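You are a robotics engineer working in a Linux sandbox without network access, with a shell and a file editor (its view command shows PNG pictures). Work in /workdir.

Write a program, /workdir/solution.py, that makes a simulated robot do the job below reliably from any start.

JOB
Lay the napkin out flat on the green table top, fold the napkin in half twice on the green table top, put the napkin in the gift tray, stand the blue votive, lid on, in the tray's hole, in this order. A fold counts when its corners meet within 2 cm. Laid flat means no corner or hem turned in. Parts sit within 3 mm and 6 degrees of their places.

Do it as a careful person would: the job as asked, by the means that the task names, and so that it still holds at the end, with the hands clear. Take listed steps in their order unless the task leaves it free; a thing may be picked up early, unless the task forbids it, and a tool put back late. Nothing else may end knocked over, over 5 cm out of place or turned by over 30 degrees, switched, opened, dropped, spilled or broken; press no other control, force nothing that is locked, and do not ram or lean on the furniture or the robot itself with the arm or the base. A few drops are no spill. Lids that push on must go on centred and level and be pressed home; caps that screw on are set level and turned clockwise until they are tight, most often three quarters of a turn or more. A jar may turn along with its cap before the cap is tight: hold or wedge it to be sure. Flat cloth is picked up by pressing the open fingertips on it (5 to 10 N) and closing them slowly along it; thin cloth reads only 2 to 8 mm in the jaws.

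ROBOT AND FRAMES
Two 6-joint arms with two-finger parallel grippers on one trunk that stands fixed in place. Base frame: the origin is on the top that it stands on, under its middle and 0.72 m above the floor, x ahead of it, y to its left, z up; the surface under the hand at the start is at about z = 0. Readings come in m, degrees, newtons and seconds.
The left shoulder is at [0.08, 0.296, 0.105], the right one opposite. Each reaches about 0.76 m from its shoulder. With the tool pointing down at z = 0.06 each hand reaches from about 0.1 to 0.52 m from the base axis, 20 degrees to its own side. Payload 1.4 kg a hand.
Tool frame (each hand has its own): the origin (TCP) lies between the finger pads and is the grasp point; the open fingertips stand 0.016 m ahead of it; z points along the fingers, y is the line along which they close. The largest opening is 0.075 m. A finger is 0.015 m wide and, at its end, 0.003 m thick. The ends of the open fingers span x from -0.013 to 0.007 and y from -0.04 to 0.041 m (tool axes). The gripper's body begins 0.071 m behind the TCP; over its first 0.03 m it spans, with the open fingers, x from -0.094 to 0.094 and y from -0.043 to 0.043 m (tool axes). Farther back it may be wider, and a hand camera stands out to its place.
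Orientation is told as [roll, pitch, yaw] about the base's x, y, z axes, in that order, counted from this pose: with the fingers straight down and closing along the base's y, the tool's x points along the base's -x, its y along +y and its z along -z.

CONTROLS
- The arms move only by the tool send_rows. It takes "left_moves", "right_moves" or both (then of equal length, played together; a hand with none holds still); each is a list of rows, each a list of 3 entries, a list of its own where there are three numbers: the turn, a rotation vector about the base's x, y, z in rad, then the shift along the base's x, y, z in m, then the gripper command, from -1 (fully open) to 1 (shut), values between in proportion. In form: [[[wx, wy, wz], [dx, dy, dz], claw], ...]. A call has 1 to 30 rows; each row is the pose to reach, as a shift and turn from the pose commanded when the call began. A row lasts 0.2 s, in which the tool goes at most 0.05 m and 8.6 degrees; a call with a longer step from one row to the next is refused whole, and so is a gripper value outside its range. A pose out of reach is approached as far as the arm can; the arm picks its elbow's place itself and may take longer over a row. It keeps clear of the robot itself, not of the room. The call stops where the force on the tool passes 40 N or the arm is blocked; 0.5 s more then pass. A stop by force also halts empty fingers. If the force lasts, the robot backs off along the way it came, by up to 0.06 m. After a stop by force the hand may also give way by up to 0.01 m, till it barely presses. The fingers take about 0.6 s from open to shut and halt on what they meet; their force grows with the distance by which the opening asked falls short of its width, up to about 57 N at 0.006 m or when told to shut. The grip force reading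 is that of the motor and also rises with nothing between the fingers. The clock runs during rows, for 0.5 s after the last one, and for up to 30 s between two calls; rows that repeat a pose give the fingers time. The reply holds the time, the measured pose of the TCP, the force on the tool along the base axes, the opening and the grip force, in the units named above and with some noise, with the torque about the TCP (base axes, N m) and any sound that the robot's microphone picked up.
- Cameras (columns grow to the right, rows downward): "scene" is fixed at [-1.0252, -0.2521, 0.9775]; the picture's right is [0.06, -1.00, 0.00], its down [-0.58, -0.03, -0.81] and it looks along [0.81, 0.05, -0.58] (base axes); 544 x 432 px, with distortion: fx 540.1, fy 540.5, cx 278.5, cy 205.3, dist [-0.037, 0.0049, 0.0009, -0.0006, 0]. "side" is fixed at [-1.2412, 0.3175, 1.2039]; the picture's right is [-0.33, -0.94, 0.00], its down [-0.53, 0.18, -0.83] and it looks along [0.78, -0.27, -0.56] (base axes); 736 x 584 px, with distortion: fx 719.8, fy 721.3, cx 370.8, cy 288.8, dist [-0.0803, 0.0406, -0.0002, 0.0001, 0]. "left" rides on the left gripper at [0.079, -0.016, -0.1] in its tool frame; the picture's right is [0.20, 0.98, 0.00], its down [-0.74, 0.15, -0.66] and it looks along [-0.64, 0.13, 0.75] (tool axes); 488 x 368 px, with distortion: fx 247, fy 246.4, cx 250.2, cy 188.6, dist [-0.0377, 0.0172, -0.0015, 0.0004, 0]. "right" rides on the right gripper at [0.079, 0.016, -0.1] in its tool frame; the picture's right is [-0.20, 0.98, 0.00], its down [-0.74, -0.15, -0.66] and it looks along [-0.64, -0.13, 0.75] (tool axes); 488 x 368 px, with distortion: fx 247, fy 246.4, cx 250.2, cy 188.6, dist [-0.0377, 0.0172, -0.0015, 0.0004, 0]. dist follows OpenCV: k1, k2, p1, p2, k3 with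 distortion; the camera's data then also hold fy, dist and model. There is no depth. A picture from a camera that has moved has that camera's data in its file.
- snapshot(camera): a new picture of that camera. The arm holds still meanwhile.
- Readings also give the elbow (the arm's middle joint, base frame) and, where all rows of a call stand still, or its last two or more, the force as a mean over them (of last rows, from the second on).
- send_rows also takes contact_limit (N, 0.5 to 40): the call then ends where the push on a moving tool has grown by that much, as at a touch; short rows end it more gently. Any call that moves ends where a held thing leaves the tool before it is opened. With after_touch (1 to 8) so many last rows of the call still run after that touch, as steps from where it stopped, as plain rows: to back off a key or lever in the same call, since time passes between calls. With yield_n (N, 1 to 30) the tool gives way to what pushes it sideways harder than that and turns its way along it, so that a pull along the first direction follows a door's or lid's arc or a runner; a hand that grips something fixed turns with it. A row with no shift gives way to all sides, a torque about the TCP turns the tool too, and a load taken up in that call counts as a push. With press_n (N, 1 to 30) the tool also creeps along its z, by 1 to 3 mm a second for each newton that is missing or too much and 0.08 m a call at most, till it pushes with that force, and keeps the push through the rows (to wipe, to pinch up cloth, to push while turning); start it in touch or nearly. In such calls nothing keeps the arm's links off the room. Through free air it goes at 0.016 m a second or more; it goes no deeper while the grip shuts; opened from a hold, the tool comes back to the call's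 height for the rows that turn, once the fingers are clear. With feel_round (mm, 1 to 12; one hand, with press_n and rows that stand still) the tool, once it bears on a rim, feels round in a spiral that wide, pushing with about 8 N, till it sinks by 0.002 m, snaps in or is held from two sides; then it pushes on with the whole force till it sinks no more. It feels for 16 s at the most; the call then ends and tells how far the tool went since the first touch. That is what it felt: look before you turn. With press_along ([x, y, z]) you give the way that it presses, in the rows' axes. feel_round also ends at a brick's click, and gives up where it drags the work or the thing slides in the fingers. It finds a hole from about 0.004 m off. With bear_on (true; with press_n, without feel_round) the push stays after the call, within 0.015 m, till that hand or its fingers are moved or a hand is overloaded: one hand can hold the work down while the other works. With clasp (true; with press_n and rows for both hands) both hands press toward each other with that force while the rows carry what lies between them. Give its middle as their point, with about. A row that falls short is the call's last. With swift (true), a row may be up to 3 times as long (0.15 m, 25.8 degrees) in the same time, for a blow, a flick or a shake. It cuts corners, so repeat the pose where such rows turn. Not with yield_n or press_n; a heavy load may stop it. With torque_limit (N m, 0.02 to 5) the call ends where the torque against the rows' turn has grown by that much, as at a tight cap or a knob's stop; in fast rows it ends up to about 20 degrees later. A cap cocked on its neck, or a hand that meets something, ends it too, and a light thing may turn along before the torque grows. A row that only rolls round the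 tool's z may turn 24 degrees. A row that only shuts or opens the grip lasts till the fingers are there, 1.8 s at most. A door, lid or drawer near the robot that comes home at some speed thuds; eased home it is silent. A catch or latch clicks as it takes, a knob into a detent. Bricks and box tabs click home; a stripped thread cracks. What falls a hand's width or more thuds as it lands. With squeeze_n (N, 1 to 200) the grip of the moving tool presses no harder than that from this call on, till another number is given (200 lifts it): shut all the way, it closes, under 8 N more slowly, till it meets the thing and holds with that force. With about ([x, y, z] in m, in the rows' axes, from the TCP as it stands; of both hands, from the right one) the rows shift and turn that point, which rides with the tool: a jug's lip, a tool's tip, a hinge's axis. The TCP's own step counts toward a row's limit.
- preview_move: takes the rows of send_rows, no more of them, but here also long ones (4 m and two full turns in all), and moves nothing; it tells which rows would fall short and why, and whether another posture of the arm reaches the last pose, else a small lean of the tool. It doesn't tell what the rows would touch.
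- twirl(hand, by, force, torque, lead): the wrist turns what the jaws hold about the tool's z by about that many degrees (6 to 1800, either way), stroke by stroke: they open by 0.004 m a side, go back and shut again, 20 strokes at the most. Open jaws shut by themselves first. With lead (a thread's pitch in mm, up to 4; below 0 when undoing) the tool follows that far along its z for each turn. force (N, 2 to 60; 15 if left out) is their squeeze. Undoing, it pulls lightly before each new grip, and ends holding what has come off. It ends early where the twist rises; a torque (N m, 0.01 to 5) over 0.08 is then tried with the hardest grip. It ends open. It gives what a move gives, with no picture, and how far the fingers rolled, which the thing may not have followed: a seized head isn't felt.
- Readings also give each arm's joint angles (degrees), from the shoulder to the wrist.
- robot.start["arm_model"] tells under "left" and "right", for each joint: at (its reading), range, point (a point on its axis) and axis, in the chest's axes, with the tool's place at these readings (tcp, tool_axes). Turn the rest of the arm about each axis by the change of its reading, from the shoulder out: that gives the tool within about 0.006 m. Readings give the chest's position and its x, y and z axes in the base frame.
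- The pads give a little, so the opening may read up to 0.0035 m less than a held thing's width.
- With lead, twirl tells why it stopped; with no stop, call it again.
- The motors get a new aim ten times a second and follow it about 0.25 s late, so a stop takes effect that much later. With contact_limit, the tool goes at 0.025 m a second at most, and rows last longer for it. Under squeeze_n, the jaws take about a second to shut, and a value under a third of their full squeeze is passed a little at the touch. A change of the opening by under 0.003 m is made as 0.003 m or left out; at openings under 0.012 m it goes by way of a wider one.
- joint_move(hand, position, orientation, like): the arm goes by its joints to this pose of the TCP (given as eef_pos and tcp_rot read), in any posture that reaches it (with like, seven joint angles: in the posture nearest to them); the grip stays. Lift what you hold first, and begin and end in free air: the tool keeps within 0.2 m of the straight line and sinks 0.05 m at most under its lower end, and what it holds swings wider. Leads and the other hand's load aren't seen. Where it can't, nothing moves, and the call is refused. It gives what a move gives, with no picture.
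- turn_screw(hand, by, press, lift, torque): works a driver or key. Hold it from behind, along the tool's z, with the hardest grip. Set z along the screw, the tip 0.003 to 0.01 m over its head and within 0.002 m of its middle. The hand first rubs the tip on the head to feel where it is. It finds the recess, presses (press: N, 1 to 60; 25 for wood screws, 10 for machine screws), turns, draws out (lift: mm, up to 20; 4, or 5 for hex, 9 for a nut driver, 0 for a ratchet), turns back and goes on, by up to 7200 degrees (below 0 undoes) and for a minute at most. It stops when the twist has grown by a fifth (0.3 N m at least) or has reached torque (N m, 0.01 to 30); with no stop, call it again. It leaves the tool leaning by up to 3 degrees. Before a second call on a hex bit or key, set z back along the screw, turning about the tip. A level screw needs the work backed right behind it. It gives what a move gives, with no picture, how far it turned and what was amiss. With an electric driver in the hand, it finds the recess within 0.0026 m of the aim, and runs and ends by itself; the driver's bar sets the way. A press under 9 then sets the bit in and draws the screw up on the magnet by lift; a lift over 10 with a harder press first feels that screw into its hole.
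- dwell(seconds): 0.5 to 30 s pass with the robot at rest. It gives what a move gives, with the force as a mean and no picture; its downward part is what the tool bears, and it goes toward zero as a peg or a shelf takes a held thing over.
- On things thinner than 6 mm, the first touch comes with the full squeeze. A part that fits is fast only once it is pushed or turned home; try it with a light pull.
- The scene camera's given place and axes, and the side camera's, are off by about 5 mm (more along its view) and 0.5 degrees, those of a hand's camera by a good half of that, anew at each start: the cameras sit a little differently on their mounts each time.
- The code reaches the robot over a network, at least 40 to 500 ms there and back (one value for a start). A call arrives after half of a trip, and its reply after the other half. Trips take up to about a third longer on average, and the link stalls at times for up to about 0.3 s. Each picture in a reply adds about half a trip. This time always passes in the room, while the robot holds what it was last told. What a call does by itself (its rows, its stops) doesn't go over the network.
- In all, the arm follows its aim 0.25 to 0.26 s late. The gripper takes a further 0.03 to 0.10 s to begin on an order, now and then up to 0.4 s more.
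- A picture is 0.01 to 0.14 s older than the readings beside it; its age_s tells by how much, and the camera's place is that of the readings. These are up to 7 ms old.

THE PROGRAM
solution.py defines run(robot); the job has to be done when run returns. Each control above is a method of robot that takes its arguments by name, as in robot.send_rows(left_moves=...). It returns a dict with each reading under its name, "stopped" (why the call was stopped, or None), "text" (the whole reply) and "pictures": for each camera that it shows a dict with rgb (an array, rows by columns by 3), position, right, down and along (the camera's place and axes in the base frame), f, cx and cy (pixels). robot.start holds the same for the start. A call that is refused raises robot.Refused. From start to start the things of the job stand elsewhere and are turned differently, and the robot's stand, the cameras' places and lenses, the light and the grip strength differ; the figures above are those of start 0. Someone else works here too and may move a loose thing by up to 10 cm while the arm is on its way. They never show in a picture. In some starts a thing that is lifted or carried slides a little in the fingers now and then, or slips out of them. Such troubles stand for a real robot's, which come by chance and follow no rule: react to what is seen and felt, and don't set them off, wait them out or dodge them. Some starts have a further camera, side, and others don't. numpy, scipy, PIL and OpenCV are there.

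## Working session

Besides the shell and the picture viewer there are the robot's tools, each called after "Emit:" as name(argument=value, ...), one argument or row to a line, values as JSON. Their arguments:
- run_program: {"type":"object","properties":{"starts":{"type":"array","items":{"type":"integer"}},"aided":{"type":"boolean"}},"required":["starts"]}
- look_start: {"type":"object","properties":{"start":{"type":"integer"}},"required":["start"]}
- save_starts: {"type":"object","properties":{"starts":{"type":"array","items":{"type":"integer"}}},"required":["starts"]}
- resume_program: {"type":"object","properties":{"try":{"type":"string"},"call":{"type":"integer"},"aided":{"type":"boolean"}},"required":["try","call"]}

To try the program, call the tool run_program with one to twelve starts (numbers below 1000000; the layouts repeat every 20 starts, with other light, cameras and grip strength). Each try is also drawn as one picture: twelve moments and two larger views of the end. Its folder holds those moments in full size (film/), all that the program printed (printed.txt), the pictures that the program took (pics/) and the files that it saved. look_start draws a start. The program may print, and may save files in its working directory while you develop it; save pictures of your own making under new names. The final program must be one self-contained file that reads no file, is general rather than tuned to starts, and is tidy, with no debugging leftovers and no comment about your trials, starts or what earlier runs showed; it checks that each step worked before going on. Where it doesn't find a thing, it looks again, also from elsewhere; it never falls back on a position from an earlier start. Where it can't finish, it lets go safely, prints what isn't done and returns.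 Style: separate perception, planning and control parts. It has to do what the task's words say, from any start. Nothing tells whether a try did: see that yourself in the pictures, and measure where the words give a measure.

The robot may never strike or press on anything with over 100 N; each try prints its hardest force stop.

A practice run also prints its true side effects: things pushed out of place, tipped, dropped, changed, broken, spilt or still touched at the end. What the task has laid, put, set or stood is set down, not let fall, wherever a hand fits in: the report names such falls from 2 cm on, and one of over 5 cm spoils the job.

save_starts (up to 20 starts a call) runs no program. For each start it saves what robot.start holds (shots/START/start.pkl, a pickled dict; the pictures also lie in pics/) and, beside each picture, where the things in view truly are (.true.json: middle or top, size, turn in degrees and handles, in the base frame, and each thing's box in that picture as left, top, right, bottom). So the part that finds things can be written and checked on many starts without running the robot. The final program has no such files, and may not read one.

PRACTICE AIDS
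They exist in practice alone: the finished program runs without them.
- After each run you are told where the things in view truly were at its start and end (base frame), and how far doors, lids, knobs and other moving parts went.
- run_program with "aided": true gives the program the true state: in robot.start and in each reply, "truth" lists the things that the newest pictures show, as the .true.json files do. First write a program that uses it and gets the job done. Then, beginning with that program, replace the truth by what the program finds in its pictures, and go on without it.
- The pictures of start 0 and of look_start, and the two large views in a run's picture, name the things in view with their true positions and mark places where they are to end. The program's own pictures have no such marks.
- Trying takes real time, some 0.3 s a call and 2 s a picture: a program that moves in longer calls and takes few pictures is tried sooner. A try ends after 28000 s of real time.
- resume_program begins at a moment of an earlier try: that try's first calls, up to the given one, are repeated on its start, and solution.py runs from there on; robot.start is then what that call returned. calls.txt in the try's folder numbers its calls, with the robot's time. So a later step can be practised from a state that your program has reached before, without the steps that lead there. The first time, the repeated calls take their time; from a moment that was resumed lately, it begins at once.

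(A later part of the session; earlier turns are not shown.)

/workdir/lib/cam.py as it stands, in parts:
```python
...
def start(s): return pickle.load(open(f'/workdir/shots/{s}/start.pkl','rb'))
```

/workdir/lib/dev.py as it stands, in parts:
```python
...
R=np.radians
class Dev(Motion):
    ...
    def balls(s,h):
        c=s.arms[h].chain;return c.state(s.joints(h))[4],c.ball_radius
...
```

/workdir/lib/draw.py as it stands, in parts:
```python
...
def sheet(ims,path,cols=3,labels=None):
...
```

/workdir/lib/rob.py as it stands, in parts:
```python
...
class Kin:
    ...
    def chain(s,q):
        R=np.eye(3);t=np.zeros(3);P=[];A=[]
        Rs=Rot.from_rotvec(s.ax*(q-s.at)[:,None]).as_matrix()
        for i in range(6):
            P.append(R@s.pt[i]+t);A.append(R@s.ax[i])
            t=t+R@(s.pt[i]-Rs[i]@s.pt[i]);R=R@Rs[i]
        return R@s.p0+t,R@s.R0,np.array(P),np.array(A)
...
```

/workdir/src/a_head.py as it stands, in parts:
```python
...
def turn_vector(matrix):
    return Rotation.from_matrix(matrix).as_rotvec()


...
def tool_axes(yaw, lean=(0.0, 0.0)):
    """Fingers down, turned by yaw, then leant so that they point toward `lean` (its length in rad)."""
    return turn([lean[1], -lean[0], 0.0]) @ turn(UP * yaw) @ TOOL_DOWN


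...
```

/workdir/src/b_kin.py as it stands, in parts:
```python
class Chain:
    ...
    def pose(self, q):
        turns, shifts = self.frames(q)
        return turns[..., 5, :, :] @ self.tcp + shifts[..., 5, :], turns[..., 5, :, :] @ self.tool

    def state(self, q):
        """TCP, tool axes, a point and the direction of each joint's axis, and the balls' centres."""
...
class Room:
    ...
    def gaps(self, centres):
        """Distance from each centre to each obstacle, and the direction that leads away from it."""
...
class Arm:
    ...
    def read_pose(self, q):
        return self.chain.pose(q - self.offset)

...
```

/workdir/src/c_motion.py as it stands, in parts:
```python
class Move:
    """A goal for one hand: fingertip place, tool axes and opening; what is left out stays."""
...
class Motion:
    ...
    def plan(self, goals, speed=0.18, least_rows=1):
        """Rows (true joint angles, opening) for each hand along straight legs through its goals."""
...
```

Emit:
run_program(
  starts=[0,1,2,3,4,5,6,7],
  aided=true,
)

```text
start 0: the program crashed; ended at 45 s after 15 calls; force stops 0; side effects: gt napkin is still touched; picture: runs/006_start0/film.png
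truly, at the start (base frame, m): napkin middle [0.152, -0.068, 0.019], its own corners [[0.138, 0.032, 0.001], [0.22, -0.03, 0.001], [0.109, -0.098, 0.022], [0.199, -0.034, 0.025]], 21% lying open; gift tray top [0.21, -0.707, 0.005], turned 90.0 degrees; votive candle middle [0.038, -0.537, 0.027], turned 33.0 degrees; votive lid middle [0.008, -0.628, 0.015], turned 96.0 degrees; gift tray middle [0.21, -0.67, 0.014], turned -90.0 degrees; door lever middle [0.472, 0.561, 0.301], turned to -0.0 degrees (shut 0.0, open 40.0)
truly, at the end (base frame, m): napkin middle [0.257, 0.103, 0.057], its own corners [[0.226, 0.171, 0.074], [0.271, 0.192, 0.067], [0.223, 0.084, 0.016], [0.194, 0.02, 0.001]], 18% lying open; gift tray top [0.21, -0.707, 0.005], turned 90.0 degrees; votive candle middle [0.038, -0.537, 0.027], turned 33.0 degrees; votive lid middle [0.008, -0.628, 0.015], turned 96.0 degrees
truly, parts that move: door lever turns from 0 (shut) to 40 (open) degrees: -0 at the start, -0 to -0 on the way, -0 at the end
shut left 9.9 aim [0.166 0.027 0.003] tip [0.166 0.027 0.003] F [0.1, -1.6, 7.7] open 0.0039 56.4 
hang [-0.014  0.009 -0.088 -0.185]
streak [[0.231, 0.181, 0.057], [0.275, 0.2, 0.046], [0.222, 0.085, 0.016], [0.193, 0.019, 0.001]] 0.19
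shut right 39.7 aim [0.194 0.037 0.08 ] tip [0.194 0.037 0.08 ] F [-1.0, -0.7, 1.0] open 0.0 42.7 
 held 3 [0.157 0.192 0.111 0.107] 0.0
span 0.17988939077035984
hang2 [[0.23  0.182 0.057]
 [0.275 0.201 0.046]
 [0.222 0.085 0.011]
 [0.194 0.02  0.001]]
Traceback (most recent call last):
  File "solution.py", line 25, in run
    m.go(seq(both(.20,.22,D),both(.35,.03,D)),speed=.12);m.sayn('tri')
    ~~~~^^^^^^^^^^^^^^^^^^^^^^^^^^^^^^^^^^^^^^^^^^^^^^^^
  File "<string>", line 129, in go
  File "<string>", line 113, in play
Refused: row 1 steps farther than a row can; nothing moved

start 1: the program crashed; ended at 55 s after 20 calls; force stops 0; side effects: none; picture: runs/006_start1/film.png
truly, at the start (base frame, m): napkin middle [0.144, -0.031, 0.021], its own corners [[0.123, 0.062, 0.001], [0.207, 0.008, 0.002], [0.047, -0.11, 0.001], [0.143, 0.007, 0.045]], 20% lying open; gift tray top [0.21, -0.707, 0.005], turned 90.0 degrees; votive candle middle [0.014, -0.458, 0.027], turned -133.0 degrees; votive lid middle [0.032, -0.668, 0.015], turned 144.0 degrees; gift tray middle [0.21, -0.67, 0.014], turned -90.0 degrees; door lever middle [0.472, 0.561, 0.301], turned to -0.0 degrees (shut 0.0, open 40.0)
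truly, at the end (base frame, m): napkin middle [0.258, 0.146, 0.017], its own corners [[0.196, 0.212, 0.001], [0.289, 0.221, 0.001], [0.19, 0.062, 0.001], [0.252, 0.083, 0.016]], 23% lying open; green table top top [0.198, -0.32, 0.0], turned 90.0 degrees; gift tray top [0.21, -0.707, 0.005], turned 90.0 degrees; votive candle middle [0.014, -0.458, 0.027], turned -133.0 degrees; votive lid middle [0.032, -0.668, 0.015], turned 144.0 degrees
truly, parts that move: door lever turns from 0 (shut) to 40 (open) degrees: -0 at the start, -0 to -0 on the way, -0 at the end
shut left 14.9 aim [0.149 0.048 0.005] tip [0.149 0.048 0.005] F [-0.3, -0.4, 8.8] open 0.0043 11.6 
hang [-0.073 -0.008 -0.14  -0.028]
streak [[0.211, 0.221, 0.046], [0.275, 0.221, 0.028], [0.19, 0.062, 0.001], [0.252, 0.084, 0.027]] 0.19
shut right 43.8 aim [0.191 0.074 0.09 ] tip [0.191 0.074 0.09 ] F [-0.1, 0.9, 0.4] open 0.0 43.1 
 held 2 [0.168 0.195 0.123 0.114] 0.0
span 0.15333474102021788
hang2 [[0.21  0.222 0.046]
 [0.275 0.222 0.028]
 [0.19  0.062 0.001]
 [0.252 0.085 0.027]]
tri [[0.21, 0.222, 0.046], [0.275, 0.221, 0.029], [0.19, 0.062, 0.001], [0.252, 0.084, 0.027]] 0.19
corners 2 2 OPP
Traceback (most recent call last):
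  File "solution.py", line 29, in run
    grab(L,k2,np.array([1.,0]))
    ~~~~^^^^^^^^^^^^^^^^^^^^^^^
  File "solution.py", line 12, in grab
    m.pinch(h,p,m.yaw_near(h,p,bearing(inward),True),opening=.035)
    ~~~~~~~^^^^^^^^^^^^^^^^^^^^^^^^^^^^^^^^^^^^^^^^^^^^^^^^^^^^^^^
  File "/workdir/lib/dev.py", line 31, in pinch
    s.go({h:Move(at_height(xy,-.015))},speed=.025,contact_limit=4)
    ~~~~^^^^^^^^^^^^^^^^^^^^^^^^^^^^^^^^^^^^^^^^^^^^^^^^^^^^^^^^^^
  File "<string>", line 129, in go
  File "<string>", line 113, in play
Refused: row 1 steps farther than a row can; nothing moved

start 2: the program ran to its end; ended at 76 s after 27 calls; force stops 0; side effects: none; picture: runs/006_start2/film.png
truly, at the start (base frame, m): napkin middle [0.128, -0.011, 0.017], its own corners [[0.082, 0.069, 0.001], [0.177, 0.042, 0.006], [0.096, -0.086, 0.018], [0.124, 0.049, 0.047]], 21% lying open; green table top top [0.198, -0.32, 0.0], turned 90.0 degrees; gift tray top [0.21, -0.707, 0.005], turned 90.0 degrees; votive candle middle [0.02, -0.573, 0.027], turned -45.0 degrees; votive lid middle [0.023, -0.671, 0.015], turned -4.0 degrees; gift tray middle [0.21, -0.67, 0.014], turned -90.0 degrees; door lever middle [0.472, 0.561, 0.301], turned to -0.0 degrees (shut 0.0, open 40.0)
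truly, at the end (base frame, m): napkin middle [0.187, 0.109, 0.014], its own corners [[0.1, 0.174, 0.002], [0.285, 0.08, 0.001], [0.344, 0.092, 0.003], [0.236, 0.126, 0.009]], 26% lying open; green table top top [0.198, -0.32, 0.0], turned 90.0 degrees; gift tray top [0.21, -0.707, 0.005], turned 90.0 degrees; votive candle middle [0.02, -0.573, 0.027], turned -45.0 degrees; votive lid middle [0.023, -0.671, 0.015], turned -4.0 degrees; gift tray middle [0.21, -0.67, 0.014], turned -90.0 degrees
truly, parts that move: door lever turns from 0 (shut) to 40 (open) degrees: -0 at the start, -0 to -0 on the way, -0 at the end
shut left 13.7 aim [0.106 0.081 0.004] tip [0.106 0.081 0.004] F [1.0, 1.0, 7.4] open 0.005 10.0 
hang [-0.031 -0.143 -0.268 -0.131]
streak [[0.212, 0.184, 0.058], [0.248, 0.114, 0.001], [0.242, 0.011, 0.001], [0.258, 0.099, 0.001]] 0.21
shut right 39.4 aim [0.233 0.024 0.078] tip [0.233 0.024 0.078] F [-1.7, -2.1, 1.1] open 0.0 45.5 
 held 2 [0.167 0.132 0.096 0.124] 0.0
span 0.18529665508690013
hang2 [[0.212 0.175 0.064]
 [0.248 0.113 0.001]
 [0.242 0.011 0.001]
 [0.259 0.098 0.001]]
tri [[0.211, 0.174, 0.065], [0.248, 0.113, 0.001], [0.242, 0.011, 0.001], [0.259, 0.098, 0.001]] 0.2
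corners 2 0 OPP
shut left 60.6 aim [0.228 0.189 0.003] tip [0.228 0.189 0.003] F [0.7, -1.3, 7.3] open 0.0037 9.5 
 held 0 [0.047 0.082 0.181 0.098] 0.0035
hang3 [[0.207 0.185 0.026]
 [0.248 0.12  0.001]
 [0.242 0.012 0.001]
 [0.257 0.103 0.001]]
laid [[0.121, 0.164, 0.034], [0.285, 0.079, 0.003], [0.344, 0.092, 0.003], [0.238, 0.125, 0.008]] 0.23
end [[0.1, 0.174, 0.002], [0.285, 0.08, 0.001], [0.344, 0.092, 0.003], [0.236, 0.126, 0.009]] 0.26
517.8932423591614

start 3: the program crashed; ended at 41 s after 15 calls; force stops 0; side effects: gt napkin is still touched; picture: runs/006_start3/film.png
truly, at the start (base frame, m): napkin middle [0.196, -0.052, 0.017], its own corners [[0.194, 0.058, 0.001], [0.266, -0.012, 0.001], [0.155, -0.088, 0.021], [0.281, -0.066, 0.001]], 24% lying open; green table top top [0.198, -0.32, 0.0], turned 90.0 degrees; gift tray top [0.21, -0.707, 0.005], turned 90.0 degrees; votive candle middle [0.023, -0.599, 0.027], turned -101.0 degrees; votive lid middle [0.05, -0.79, 0.015], turned -76.0 degrees; gift tray middle [0.21, -0.67, 0.014], turned -90.0 degrees; door lever middle [0.472, 0.561, 0.301], turned to -0.0 degrees (shut 0.0, open 40.0)
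truly, at the end (base frame, m): napkin middle [0.238, 0.1, 0.043], its own corners [[0.207, 0.213, 0.091], [0.29, 0.167, 0.09], [0.302, 0.049, 0.001], [0.166, 0.063, 0.001]], 26% lying open; green table top top [0.198, -0.32, 0.0], turned 90.0 degrees; gift tray top [0.21, -0.707, 0.005], turned 90.0 degrees; votive candle middle [0.023, -0.599, 0.027], turned -101.0 degrees; votive lid middle [0.05, -0.79, 0.015], turned -76.0 degrees
truly, parts that move: door lever turns from 0 (shut) to 40 (open) degrees: -0 at the start, -0 to -0 on the way, -0 at the end
shut left 13.2 aim [0.223 0.016 0.006] tip [0.223 0.016 0.006] F [-1.2, 0.7, 8.7] open 0.0061 8.7 
hang [-0.067  0.012 -0.222 -0.165]
streak [[0.207, 0.232, 0.07], [0.293, 0.192, 0.065], [0.302, 0.049, 0.001], [0.167, 0.063, 0.001]] 0.28
shut right 36.6 aim [0.266 0.048 0.176] tip [0.266 0.048 0.176] F [0.4, 0.9, 0.6] open 0.035 0.2 
 held 2 [0.243 0.21  0.217 0.237] 0.0
span 0.2192610356694601
hang2 [[0.208 0.216 0.086]
 [0.292 0.171 0.084]
 [0.302 0.049 0.001]
 [0.166 0.063 0.001]]
Traceback (most recent call last):
  File "solution.py", line 25, in run
    m.go(seq(both(.20,.22,D),both(.35,.03,D)),speed=.12);m.sayn('tri')
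    ~~~~^^^^^^^^^^^^^^^^^^^^^^^^^^^^^^^^^^^^^^^^^^^^^^^^
  File "<string>", line 129, in go
  File "<string>", line 113, in play
Refused: row 1 steps farther than a row can; nothing moved

start 4: the program crashed; ended at 55 s after 16 calls; force stops 0; side effects: gt napkin is still touched; picture: runs/006_start4/film.png
truly, at the start (base frame, m): napkin middle [0.128, -0.039, 0.018], its own corners [[0.075, 0.053, 0.001], [0.171, 0.023, 0.004], [0.099, -0.104, 0.029], [0.119, 0.004, 0.044]], 22% lying open; green table top top [0.199, -0.32, 0.0], turned 90.0 degrees; gift tray top [0.21, -0.707, 0.005], turned 90.0 degrees; votive candle middle [0.012, -0.444, 0.027], turned 179.0 degrees; votive lid middle [0.015, -0.761, 0.015], turned 158.0 degrees; gift tray middle [0.21, -0.67, 0.014], turned -90.0 degrees; door lever middle [0.472, 0.561, 0.301], turned to -0.0 degrees (shut 0.0, open 40.0)
truly, at the end (base frame, m): napkin middle [0.246, 0.083, 0.044], its own corners [[0.222, 0.119, 0.153], [0.197, 0.151, 0.001], [0.227, -0.002, 0.007], [0.283, 0.127, 0.001]], 16% lying open; green table top top [0.199, -0.32, 0.0], turned 90.0 degrees; gift tray top [0.21, -0.707, 0.005], turned 90.0 degrees; votive candle middle [0.012, -0.444, 0.027], turned 179.0 degrees; votive lid middle [0.015, -0.761, 0.015], turned 158.0 degrees
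truly, parts that move: door lever turns from 0 (shut) to 40 (open) degrees: -0 at the start, -0 to -0 on the way, -0 at the end
shut left 15.2 aim [0.097 0.044 0.007] tip [0.097 0.044 0.007] F [1.1, 1.0, 8.5] open 0.0036 9.9 
hang [-0.03  -0.178 -0.286 -0.153]
streak [[0.186, 0.183, 0.115], [0.204, 0.121, 0.001], [0.232, -0.03, 0.01], [0.277, 0.093, 0.001]] 0.2
shut right 47.5 aim [ 0.23  -0.011  0.082] tip [ 0.23  -0.011  0.082] F [-0.8, 0.6, 0.5] open 0.0 41.1 
 held 2 [0.2   0.18  0.112 0.166] 0.0
span 0.22706658803388002
hang2 [[ 0.185  0.179  0.118]
 [ 0.204  0.121  0.001]
 [ 0.231 -0.03   0.01 ]
 [ 0.277  0.093  0.001]]
Traceback (most recent call last):
  File "solution.py", line 25, in run
    m.go(seq(both(.20,.22,D),both(.35,.03,D)),speed=.12);m.sayn('tri')
    ~~~~^^^^^^^^^^^^^^^^^^^^^^^^^^^^^^^^^^^^^^^^^^^^^^^^
  File "<string>", line 129, in go
  File "<string>", line 113, in play
Refused: row 1 steps farther than a row can; nothing moved

start 5: the program crashed; ended at 49 s after 16 calls; force stops 0; side effects: gt napkin is still touched; picture: runs/006_start5/film.png
truly, at the start (base frame, m): napkin middle [0.185, -0.069, 0.019], its own corners [[0.143, 0.013, 0.001], [0.228, -0.009, 0.01], [0.179, -0.124, 0.02], [0.195, -0.022, 0.042]], 21% lying open; gift tray top [0.21, -0.707, 0.005], turned 90.0 degrees; votive candle middle [0.012, -0.487, 0.027], turned -153.0 degrees; votive lid middle [0.031, -0.639, 0.015], turned 115.0 degrees; gift tray middle [0.21, -0.67, 0.014], turned -90.0 degrees; door lever middle [0.472, 0.561, 0.301], turned to -0.0 degrees (shut 0.0, open 40.0)
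truly, at the end (base frame, m): napkin middle [0.263, 0.117, 0.051], its own corners [[0.228, 0.184, 0.059], [0.286, 0.2, 0.026], [0.174, 0.005, 0.012], [0.293, 0.159, 0.001]], 22% lying open; gift tray top [0.21, -0.707, 0.005], turned 90.0 degrees; votive candle middle [0.012, -0.487, 0.027], turned -153.0 degrees; votive lid middle [0.031, -0.639, 0.015], turned 115.0 degrees
truly, parts that move: door lever turns from 0 (shut) to 40 (open) degrees: -0 at the start, -0 to -0 on the way, -0 at the end
shut left 14.7 aim [0.156 0.02  0.004] tip [0.156 0.02  0.004] F [-0.4, -1.4, 7.5] open 0.005 9.7 
hang [-0.033 -0.007 -0.172 -0.081]
streak [[0.23, 0.187, 0.051], [0.292, 0.201, 0.017], [0.174, 0.005, 0.012], [0.291, 0.158, 0.001]] 0.22
shut right 45.2 aim [0.179 0.023 0.069] tip [0.179 0.023 0.069] F [0.0, 1.0, 0.6] open 0.0 43.7 
 held 2 [0.181 0.229 0.097 0.205] 0.0
span 0.1993059523327484
hang2 [[0.23  0.188 0.051]
 [0.292 0.201 0.017]
 [0.174 0.005 0.012]
 [0.291 0.158 0.001]]
Traceback (most recent call last):
  File "solution.py", line 25, in run
    m.go(seq(both(.20,.22,D),both(.35,.03,D)),speed=.12);m.sayn('tri')
    ~~~~^^^^^^^^^^^^^^^^^^^^^^^^^^^^^^^^^^^^^^^^^^^^^^^^
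  File "<string>", line 129, in go
  File "<string>", line 113, in play
Refused: row 1 steps farther than a row can; nothing moved

start 6: the program crashed; ended at 44 s after 15 calls; force stops 0; side effects: gt napkin is still touched; picture: runs/006_start6/film.png
truly, at the start (base frame, m): napkin middle [0.142, -0.024, 0.018], its own corners [[0.116, 0.065, 0.001], [0.2, 0.022, 0.005], [0.154, -0.085, 0.029], [0.155, 0.017, 0.035]], 23% lying open; gift tray top [0.21, -0.707, 0.005], turned 90.0 degrees; votive candle middle [0.027, -0.549, 0.027], turned 21.0 degrees; votive lid middle [0.014, -0.653, 0.015], turned 82.0 degrees; gift tray middle [0.21, -0.67, 0.014], turned -90.0 degrees; door lever middle [0.472, 0.561, 0.301], turned to -0.0 degrees (shut 0.0, open 40.0)
truly, at the end (base frame, m): napkin middle [0.247, 0.058, 0.025], its own corners [[0.235, 0.18, 0.09], [0.278, 0.059, 0.001], [0.247, 0.006, 0.003], [0.184, 0.011, 0.001]], 24% lying open; green table top top [0.199, -0.32, 0.0], turned 90.0 degrees; gift tray top [0.21, -0.707, 0.005], turned 90.0 degrees; votive candle middle [0.027, -0.549, 0.027], turned 21.0 degrees; votive lid middle [0.014, -0.653, 0.015], turned 82.0 degrees
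truly, parts that move: door lever turns from 0 (shut) to 40 (open) degrees: -0 at the start, -0 to -0 on the way, -0 at the end
shut left 14.3 aim [0.131 0.076 0.005] tip [0.131 0.076 0.005] F [0.3, -0.7, 7.5] open 0.0028 20.5 
hang [-0.009 -0.237 -0.353 -0.208]
streak [[0.238, 0.188, 0.076], [0.278, 0.059, 0.001], [0.247, 0.006, 0.003], [0.185, 0.01, 0.001]] 0.24
shut right 41.1 aim [0.236 0.023 0.087] tip [0.236 0.023 0.087] F [-0.6, 0.6, 0.5] open 0.0 45.5 
 held 2 [0.168 0.12  0.106 0.118] 0.0
span 0.18582923208417804
hang2 [[0.238 0.189 0.076]
 [0.278 0.059 0.001]
 [0.247 0.006 0.003]
 [0.185 0.01  0.001]]
Traceback (most recent call last):
  File "solution.py", line 25, in run
    m.go(seq(both(.20,.22,D),both(.35,.03,D)),speed=.12);m.sayn('tri')
    ~~~~^^^^^^^^^^^^^^^^^^^^^^^^^^^^^^^^^^^^^^^^^^^^^^^^
  File "<string>", line 129, in go
  File "<string>", line 113, in play
Refused: row 1 steps farther than a row can; nothing moved

start 7: the program ran to its end; ended at 75 s after 27 calls; force stops 0; side effects: none; picture: runs/006_start7/film.png
truly, at the start (base frame, m): napkin middle [0.231, -0.043, 0.017], its own corners [[0.237, 0.052, 0.001], [0.303, -0.024, 0.004], [0.212, -0.098, 0.024], [0.261, -0.015, 0.035]], 23% lying open; green table top top [0.199, -0.32, 0.0], turned 90.0 degrees; gift tray top [0.21, -0.707, 0.005], turned 90.0 degrees; votive candle middle [0.05, -0.543, 0.027], turned -108.0 degrees; votive lid middle [0.012, -0.777, 0.015], turned -164.0 degrees; gift tray middle [0.21, -0.67, 0.014], turned -90.0 degrees; door lever middle [0.472, 0.561, 0.301], turned to -0.0 degrees (shut 0.0, open 40.0)
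truly, at the end (base frame, m): napkin middle [0.237, 0.119, 0.013], its own corners [[0.229, 0.197, 0.001], [0.292, 0.112, 0.001], [0.186, 0.011, 0.001], [0.333, 0.1, 0.001]], 32% lying open; green table top top [0.199, -0.32, 0.0], turned 90.0 degrees; gift tray top [0.21, -0.707, 0.005], turned 90.0 degrees; votive candle middle [0.05, -0.543, 0.027], turned -108.0 degrees; votive lid middle [0.012, -0.777, 0.015], turned -164.0 degrees
truly, parts that move: door lever turns from 0 (shut) to 40 (open) degrees: -0 at the start, -0 to -0 on the way, -0 at the end
shut left 13.6 aim [0.253 0.044 0.005] tip [0.253 0.044 0.005] F [-0.5, 0.6, 6.9] open 0.0057 5.5 
hang [-0.017 -0.058 -0.213 -0.068]
streak [[0.217, 0.203, 0.048], [0.283, 0.11, 0.001], [0.189, 0.009, 0.001], [0.325, 0.106, 0.001]] 0.29
shut right 42.2 aim [0.177 0.015 0.084] tip [0.177 0.015 0.084] F [0.8, 2.9, 0.7] open 0.0 45.0 
 held 2 [0.217 0.193 0.123 0.218] 0.0
span 0.2231467977399994
hang2 [[0.238 0.18  0.054]
 [0.283 0.111 0.001]
 [0.187 0.01  0.001]
 [0.327 0.104 0.001]]
tri [[0.235, 0.173, 0.069], [0.291, 0.112, 0.001], [0.187, 0.01, 0.001], [0.332, 0.1, 0.001]] 0.26
corners 2 2 OPP
shut left 62.1 aim [0.252 0.08  0.248] tip [0.252 0.08  0.248] F [2.0, 2.1, 0.3] open 0.0351 0.0 
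 held 2 [0.307 0.287 0.301 0.293] 0.0
hang3 [[0.229 0.197 0.001]
 [0.292 0.112 0.001]
 [0.186 0.011 0.001]
 [0.333 0.1   0.001]]
laid [[0.229, 0.197, 0.001], [0.292, 0.112, 0.001], [0.186, 0.011, 0.001], [0.333, 0.1, 0.001]] 0.32
end [[0.229, 0.197, 0.001], [0.292, 0.112, 0.001], [0.186, 0.011, 0.001], [0.333, 0.1, 0.001]] 0.32
525.0894780158997
```

```bash
cd /workdir
cat >> lib/dev.py <<'EOF'
import builtins
def print(*a,**k):
    with open('log.txt','a') as f: builtins.print(*a,file=f,**k)
EOF
cat > solution.py <<'EOF'
import sys,time,re; sys.path.insert(0,'/workdir/lib')
from dev import *
L,Rr='left','right'
def run(robot):
    m=Dev(robot);rg=np.random.default_rng(1);out=[]
    m.go({Rr:Move([.25,-.3,.14],tool_axes(0))})
    for yawL,lean in((-45,(0,0)),(-130,(0,0)),(40,(0,0)),(-45,(0,-.6))):
        m.go({L:Move([.24,.12,.12],tool_axes(R(yawL),lean))})
        for k in range(12):
            if k<8: goal=[Move([.25,-.22,.12],tool_axes(R(rg.uniform(-60,130)),(0,rg.uniform(0,.5)))),Move([rg.uniform(.15,.33),.1,rg.uniform(.02,.15)])]
            elif k<10: goal=[Move([.2,-.15,.05],tool_axes(R(rg.uniform(-40,160)))),Move([rg.uniform(-.05,.03),0,rg.uniform(.02,.15)])]
            else: goal=[Move([.25,-.3,.05],tool_axes(R(rg.uniform(-100,100)))),Move([.09,-.3,rg.uniform(.02,.1)])]
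            a=m.arms[Rr];keep=a._intrusions;a._intrusions=lambda *x:(np.zeros(0),np.zeros((0,6)))
            P=m.plan({Rr:goal[:1]},speed=.2)[0][Rr];n0=len(P);c0=m.commanded[Rr];m.commanded[Rr]=P[-1][0]
            P2=m.plan({Rr:goal[1:]},speed=.06 if k<8 else .04)[0][Rr];m.commanded[Rr]=c0;a._intrusions=keep
            P=[P[len(P)//2],P[-1]]+P2[:28];p0,r0=a.chain.pose(c0)
            rows=[[turn_vector(a.read_pose(q)[1]@r0.T).tolist(),(a.read_pose(q)[0]-p0).tolist(),-1] for q,_ in P]
            txt=robot.preview_move(right_moves=rows)['text'];g=re.search(r'row (\d+):',txt)
            i=int(g.group(1))-1 if g else len(P)-1
            def gap(q):
                b=a.chain.state(q)[4];o,r=m.balls(L);D=np.linalg.norm(b[:,None]-o,axis=2)-a.chain.ball_radius[:,None]-r
                G=a.room.gaps(b)[0][4:,3:]-a.chain.ball_radius[4:,None];S=np.linalg.norm(b[8:,None]-b[:4],axis=2)-a.chain.ball_radius[8:,None]-a.chain.ball_radius[:4]
                return [(round(float(X.min()),3),*map(int,np.unravel_index(X.argmin(),X.shape))) for X in(D,G,S)]
            print(yawL,k,i,gap(P[i][0]),txt[txt.find('(row'):][:110])
EOF
```

```text
(no output)
```

Emit:
run_program(
  starts=[0],
)

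```text
start 0: the program ran to its end; ended at 38 s after 53 calls; force stops 0; side effects: none; picture: runs/007_start0/film.png
truly, at the start (base frame, m): napkin middle [0.152, -0.068, 0.019], its own corners [[0.138, 0.032, 0.001], [0.22, -0.03, 0.001], [0.109, -0.098, 0.022], [0.199, -0.034, 0.025]], 21% lying open; gift tray top [0.21, -0.707, 0.005], turned 90.0 degrees; votive candle middle [0.038, -0.537, 0.027], turned 33.0 degrees; votive lid middle [0.008, -0.628, 0.015], turned 96.0 degrees; gift tray middle [0.21, -0.67, 0.014], turned -90.0 degrees; door lever middle [0.472, 0.561, 0.301], turned to -0.0 degrees (shut 0.0, open 40.0)
truly, at the end (base frame, m): napkin middle [0.152, -0.068, 0.019], its own corners [[0.138, 0.032, 0.001], [0.22, -0.03, 0.001], [0.109, -0.098, 0.022], [0.199, -0.034, 0.025]], 21% lying open; green table top top [0.198, -0.32, 0.0], turned 90.0 degrees; gift tray top [0.21, -0.707, 0.005], turned 90.0 degrees; votive candle middle [0.038, -0.537, 0.027], turned 33.0 degrees; votive lid middle [0.008, -0.628, 0.015], turned 96.0 degrees; gift tray middle [0.21, -0.67, 0.014], turned -90.0 degrees
truly, parts that move: door lever turns from 0 (shut) to 40 (open) degrees: -0 at the start, -0 to -0 on the way, -0 at the end
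```

```bash
cd /workdir; cut -c1-190 runs/007_start0/log.txt
```

```text
-45 0 22 [(-0.015, 7, 7), (0.139, 10, 0), (0.138, 6, 1)] (row 23: the arm would meet the other arm; short by 0.007 m and 0.0 degrees; no clear posture reaches the last
-45 1 21 [(-0.019, 7, 7), (0.182, 10, 1), (0.172, 6, 3)] (row 22: the arm would meet the other arm; short by 0.003 m and 0.0 degrees; no clear posture reaches the last
-45 2 12 [(-0.018, 7, 7), (0.165, 10, 3), (0.087, 6, 2)] (row 13: the arm would meet the other arm; short by 0.005 m and 0.0 degrees; no clear posture reaches the last
-45 3 21 [(-0.021, 7, 7), (0.125, 10, 0), (0.175, 6, 1)] (row 22: the arm would meet the other arm; short by 0.008 m and 0.0 degrees; no clear posture reaches the last
-45 4 22 [(-0.017, 7, 7), (0.124, 10, 0), (0.196, 2, 0)] (row 23: the arm would meet the other arm; short by 0.007 m and 0.0 degrees; no clear posture reaches the last
-45 5 13 [(-0.019, 7, 7), (0.176, 10, 3), (0.114, 6, 2)] (row 14: the arm would meet the other arm; short by 0.009 m and 0.0 degrees; no clear posture reaches the last
-45 6 21 [(-0.026, 7, 7), (0.143, 7, 1), (0.214, 6, 1)] (row 22: the arm would meet the other arm; short by 0.014 m and 0.0 degrees; no clear posture reaches the last
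-45 7 27 [(-0.008, 7, 12), (0.142, 10, 1), (0.238, 0, 1)] (row 28: the arm would meet the other arm; short by 0.004 m and 0.0 degrees; no clear posture reaches the last
-45 8 25 [(0.074, 12, 10), (-0.008, 5, 0), (0.078, 6, 1)] (row 26: the arm would meet the robot's body; short by 0.011 m and 0.0 degrees; no clear posture reaches the l
-45 9 22 [(0.122, 10, 10), (0.005, 9, 0), (0.116, 6, 0)] (row 23: the arm would meet the robot's body; short by 0.006 m and 0.0 degrees; no clear posture reaches the l
-45 10 9 [(0.262, 9, 12), (-0.001, 10, 3), (-0.022, 6, 0)] (row 10: the arm would meet the robot's body; short by 0.005 m and 0.0 degrees; no clear posture reaches the l
-45 11 11 [(0.231, 11, 12), (0.028, 10, 3), (0.002, 6, 0)] (row 12: the arm would meet the robot's body; short by 0.005 m and 0.0 degrees; no clear posture reaches the l
-130 0 19 [(-0.016, 11, 9), (0.209, 10, 3), (0.112, 6, 3)] (row 20: the arm would meet the other arm; short by 0.014 m and 0.0 degrees; no clear posture reaches the last
-130 1 18 [(-0.02, 7, 7), (0.152, 10, 3), (0.111, 6, 1)] (row 19: the arm would meet the other arm; short by 0.006 m and 0.0 degrees; no clear posture reaches the last
-130 2 17 [(-0.021, 7, 7), (0.137, 10, 3), (0.106, 6, 1)] (row 18: the arm would meet the other arm; short by 0.012 m and 0.0 degrees; no clear posture reaches the last
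-130 3 22 [(-0.031, 14, 13), (0.216, 10, 0), (0.161, 2, 3)] (row 23: the arm would meet the other arm; short by 0.013 m and 0.0 degrees; another posture of the arm reache
-130 4 14 [(-0.013, 7, 7), (0.143, 7, 1), (0.141, 6, 0)] (row 15: the arm would meet the other arm; short by 0.012 m and 0.0 degrees; no clear posture reaches the last
-130 5 22 [(-0.027, 11, 9), (0.202, 5, 1), (0.158, 6, 1)] (row 23: the arm would meet the other arm; short by 0.009 m and 0.0 degrees; no clear posture reaches the last
-130 6 23 [(-0.012, 14, 7), (0.209, 10, 0), (0.189, 6, 3)] (row 24: the arm would meet the other arm; short by 0.013 m and 0.0 degrees; no clear posture reaches the last
-130 7 28 [(-0.04, 14, 13), (0.206, 10, 2), (0.199, 0, 3)] (row 29: the arm would meet the other arm; short by 0.012 m and 0.0 degrees; no clear posture reaches the last
-130 8 24 [(0.068, 7, 12), (-0.006, 5, 0), (0.07, 6, 1)] (row 25: the arm would meet the robot's body; short by 0.007 m and 0.0 degrees; no clear posture reaches the l
-130 9 24 [(0.071, 10, 12), (-0.0, 7, 0), (0.131, 6, 1)] (row 25: the arm would meet the robot's body; short by 0.006 m and 0.0 degrees; no clear posture reaches the l
-130 10 9 [(0.23, 7, 7), (0.021, 10, 3), (0.006, 6, 0)] (row 10: the arm would meet the robot's body; short by 0.008 m and 0.0 degrees; no clear posture reaches the l
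-130 11 11 [(0.212, 7, 7), (0.02, 5, 3), (0.03, 6, 0)] (row 12: the arm would meet the robot's body; short by 0.003 m and 0.0 degrees; no clear posture reaches the l
40 0 18 [(-0.022, 7, 7), (0.176, 5, 1), (0.158, 6, 3)] (row 19: the arm would meet the other arm; short by 0.014 m and 0.0 degrees; no clear posture reaches the last
40 1 23 [(-0.012, 7, 7), (0.152, 10, 1), (0.169, 6, 3)] (row 24: the arm would meet the other arm; short by 0.011 m and 0.0 degrees; no clear posture reaches the last
40 2 20 [(-0.022, 7, 7), (0.124, 10, 0), (0.146, 6, 3)] (row 21: the arm would meet the other arm; short by 0.004 m and 0.0 degrees; no clear posture reaches the last
40 3 28 [(-0.032, 7, 7), (0.163, 6, 1), (0.208, 0, 3)] (row 29: the arm would meet the other arm; short by 0.011 m and 0.0 degrees; no clear posture reaches the last
40 4 20 [(-0.017, 7, 7), (0.215, 5, 1), (0.125, 6, 3)] (row 21: the arm would meet the other arm; short by 0.004 m and 0.0 degrees; no clear posture reaches the last
40 5 22 [(-0.023, 7, 13), (0.146, 5, 1), (0.164, 6, 2)] (row 23: the arm would meet the other arm; short by 0.012 m and 0.0 degrees; no clear posture reaches the last
40 6 18 [(-0.016, 7, 14), (0.109, 7, 1), (0.174, 1, 0)] (row 19: the arm would meet the other arm; short by 0.006 m and 0.0 degrees; no clear posture reaches the last
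40 7 29 [(0.0, 8, 10), (0.156, 10, 1), (0.228, 0, 3)] h
40 8 25 [(0.024, 7, 14), (0.016, 5, 0), (0.133, 6, 1)] (row 26: the arm would meet the robot's body; short by 0.011 m and 0.0 degrees; no clear posture reaches the l
40 9 16 [(-0.006, 7, 14), (0.068, 5, 0), (0.068, 6, 1)] (row 17: the arm would meet the other arm; short by 0.004 m and 0.0 degrees; no clear posture reaches the last
40 10 13 [(0.254, 11, 14), (0.016, 5, 3), (0.01, 6, 0)] (row 14: the arm would meet the robot's body; short by 0.008 m and 0.0 degrees; no clear posture reaches the l
40 11 11 [(0.289, 9, 14), (0.001, 10, 3), (-0.027, 6, 0)] (row 12: the arm would meet the robot's body; short by 0.009 m and 0.0 degrees; no clear posture reaches the l
-45 0 24 [(-0.012, 7, 12), (0.14, 6, 1), (0.201, 0, 3)] (row 25: the arm would meet the other arm; short by 0.01 m and 0.0 degrees; no clear posture reaches the last 
-45 1 29 [(-0.014, 9, 11), (0.239, 10, 1), (0.139, 6, 3)] h
-45 2 28 [(-0.046, 13, 12), (0.196, 7, 2), (0.14, 6, 3)] (row 29: the arm would meet the other arm; short by 0.006 m and 0.0 degrees; no clear posture reaches the last
-45 3 29 [(-0.032, 13, 10), (0.115, 7, 2), (0.143, 6, 3)] h
-45 4 27 [(-0.031, 7, 7), (0.183, 10, 2), (0.161, 2, 3)] (row 28: the arm would meet the other arm; short by 0.009 m and 0.0 degrees; no clear posture reaches the last
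-45 5 29 [(-0.003, 7, 12), (0.127, 10, 1), (0.23, 0, 3)] h
-45 6 28 [(-0.03, 10, 10), (0.154, 5, 0), (0.152, 6, 3)] (row 29: the arm would meet the other arm; short by 0.013 m and 0.0 degrees; no clear posture reaches the last
-45 7 27 [(-0.002, 7, 12), (0.116, 6, 1), (0.224, 0, 1)] (row 28: the arm would meet the other arm; short by 0.009 m and 0.0 degrees; no clear posture reaches the last
-45 8 24 [(0.077, 7, 10), (-0.007, 10, 0), (0.133, 2, 0)] (row 25: the arm would meet the robot's body; short by 0.01 m and 0.0 degrees; no clear posture reaches the la
-45 9 23 [(0.142, 10, 10), (0.009, 9, 0), (0.129, 1, 0)] (row 24: the arm would meet the robot's body; short by 0.004 m and 0.0 degrees; no clear posture reaches the l
-45 10 7 [(0.323, 11, 12), (0.014, 10, 3), (-0.011, 6, 0)] (row 8: the arm would meet the robot's body; short by 0.006 m and 0.0 degrees; no clear posture reaches the la
-45 11 16 [(0.333, 9, 12), (0.03, 6, 3), (-0.016, 6, 1)] (row 17: the arm would meet the robot's body; short by 0.007 m and 0.0 degrees; no clear posture reaches the l
```

```bash
cd /workdir; cat > /tmp/v.py <<'EOF'
import sys,glob,pickle; sys.path.insert(0,'/workdir/lib')
from draw import sheet; import numpy as np, cv2
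P=[]
for r,i in (('006_start1',1),('006_start2',2),('006_start2',4),('006_start4',0),('006_start5',0),('006_start6',0),('006_start7',0),('005_start0',6),('004_start0',9),('005_start8',7)):
    try:P.append(pickle.load(open(f'runs/{r}/shots.pkl','rb'))[i]['pic']['rgb'])
    except Exception as e:print(r,e)
for s in(8,13):P.append(pickle.load(open(f'shots/{s}/start.pkl','rb'))['pictures']['scene']['rgb'][60:428,56:])
ims=[]
for im in P:
    f=cv2.GaussianBlur(im.astype(np.float32),(0,0),.8)+6;a=np.log(f[...,0]/f[...,1]);b=np.log(f[...,2]/f[...,1])
    H=np.histogram2d(b.ravel(),a.ravel(),bins=(184,244),range=((-1,.6),(-1,1.1)))[0]
    H=cv2.applyColorMap((np.log1p(H)/np.log1p(H.max())*255).astype(np.uint8),cv2.COLORMAP_HOT)[:,:,::-1].copy()
    H[115,:]=H[:,116]=(0,90,255)
    ims.append(np.hstack([cv2.resize(im,(244,184),interpolation=cv2.INTER_AREA),H]))
sheet(ims,'view/a.png',3)
EOF
python3 /tmp/v.py
```

```text
(no output)
```

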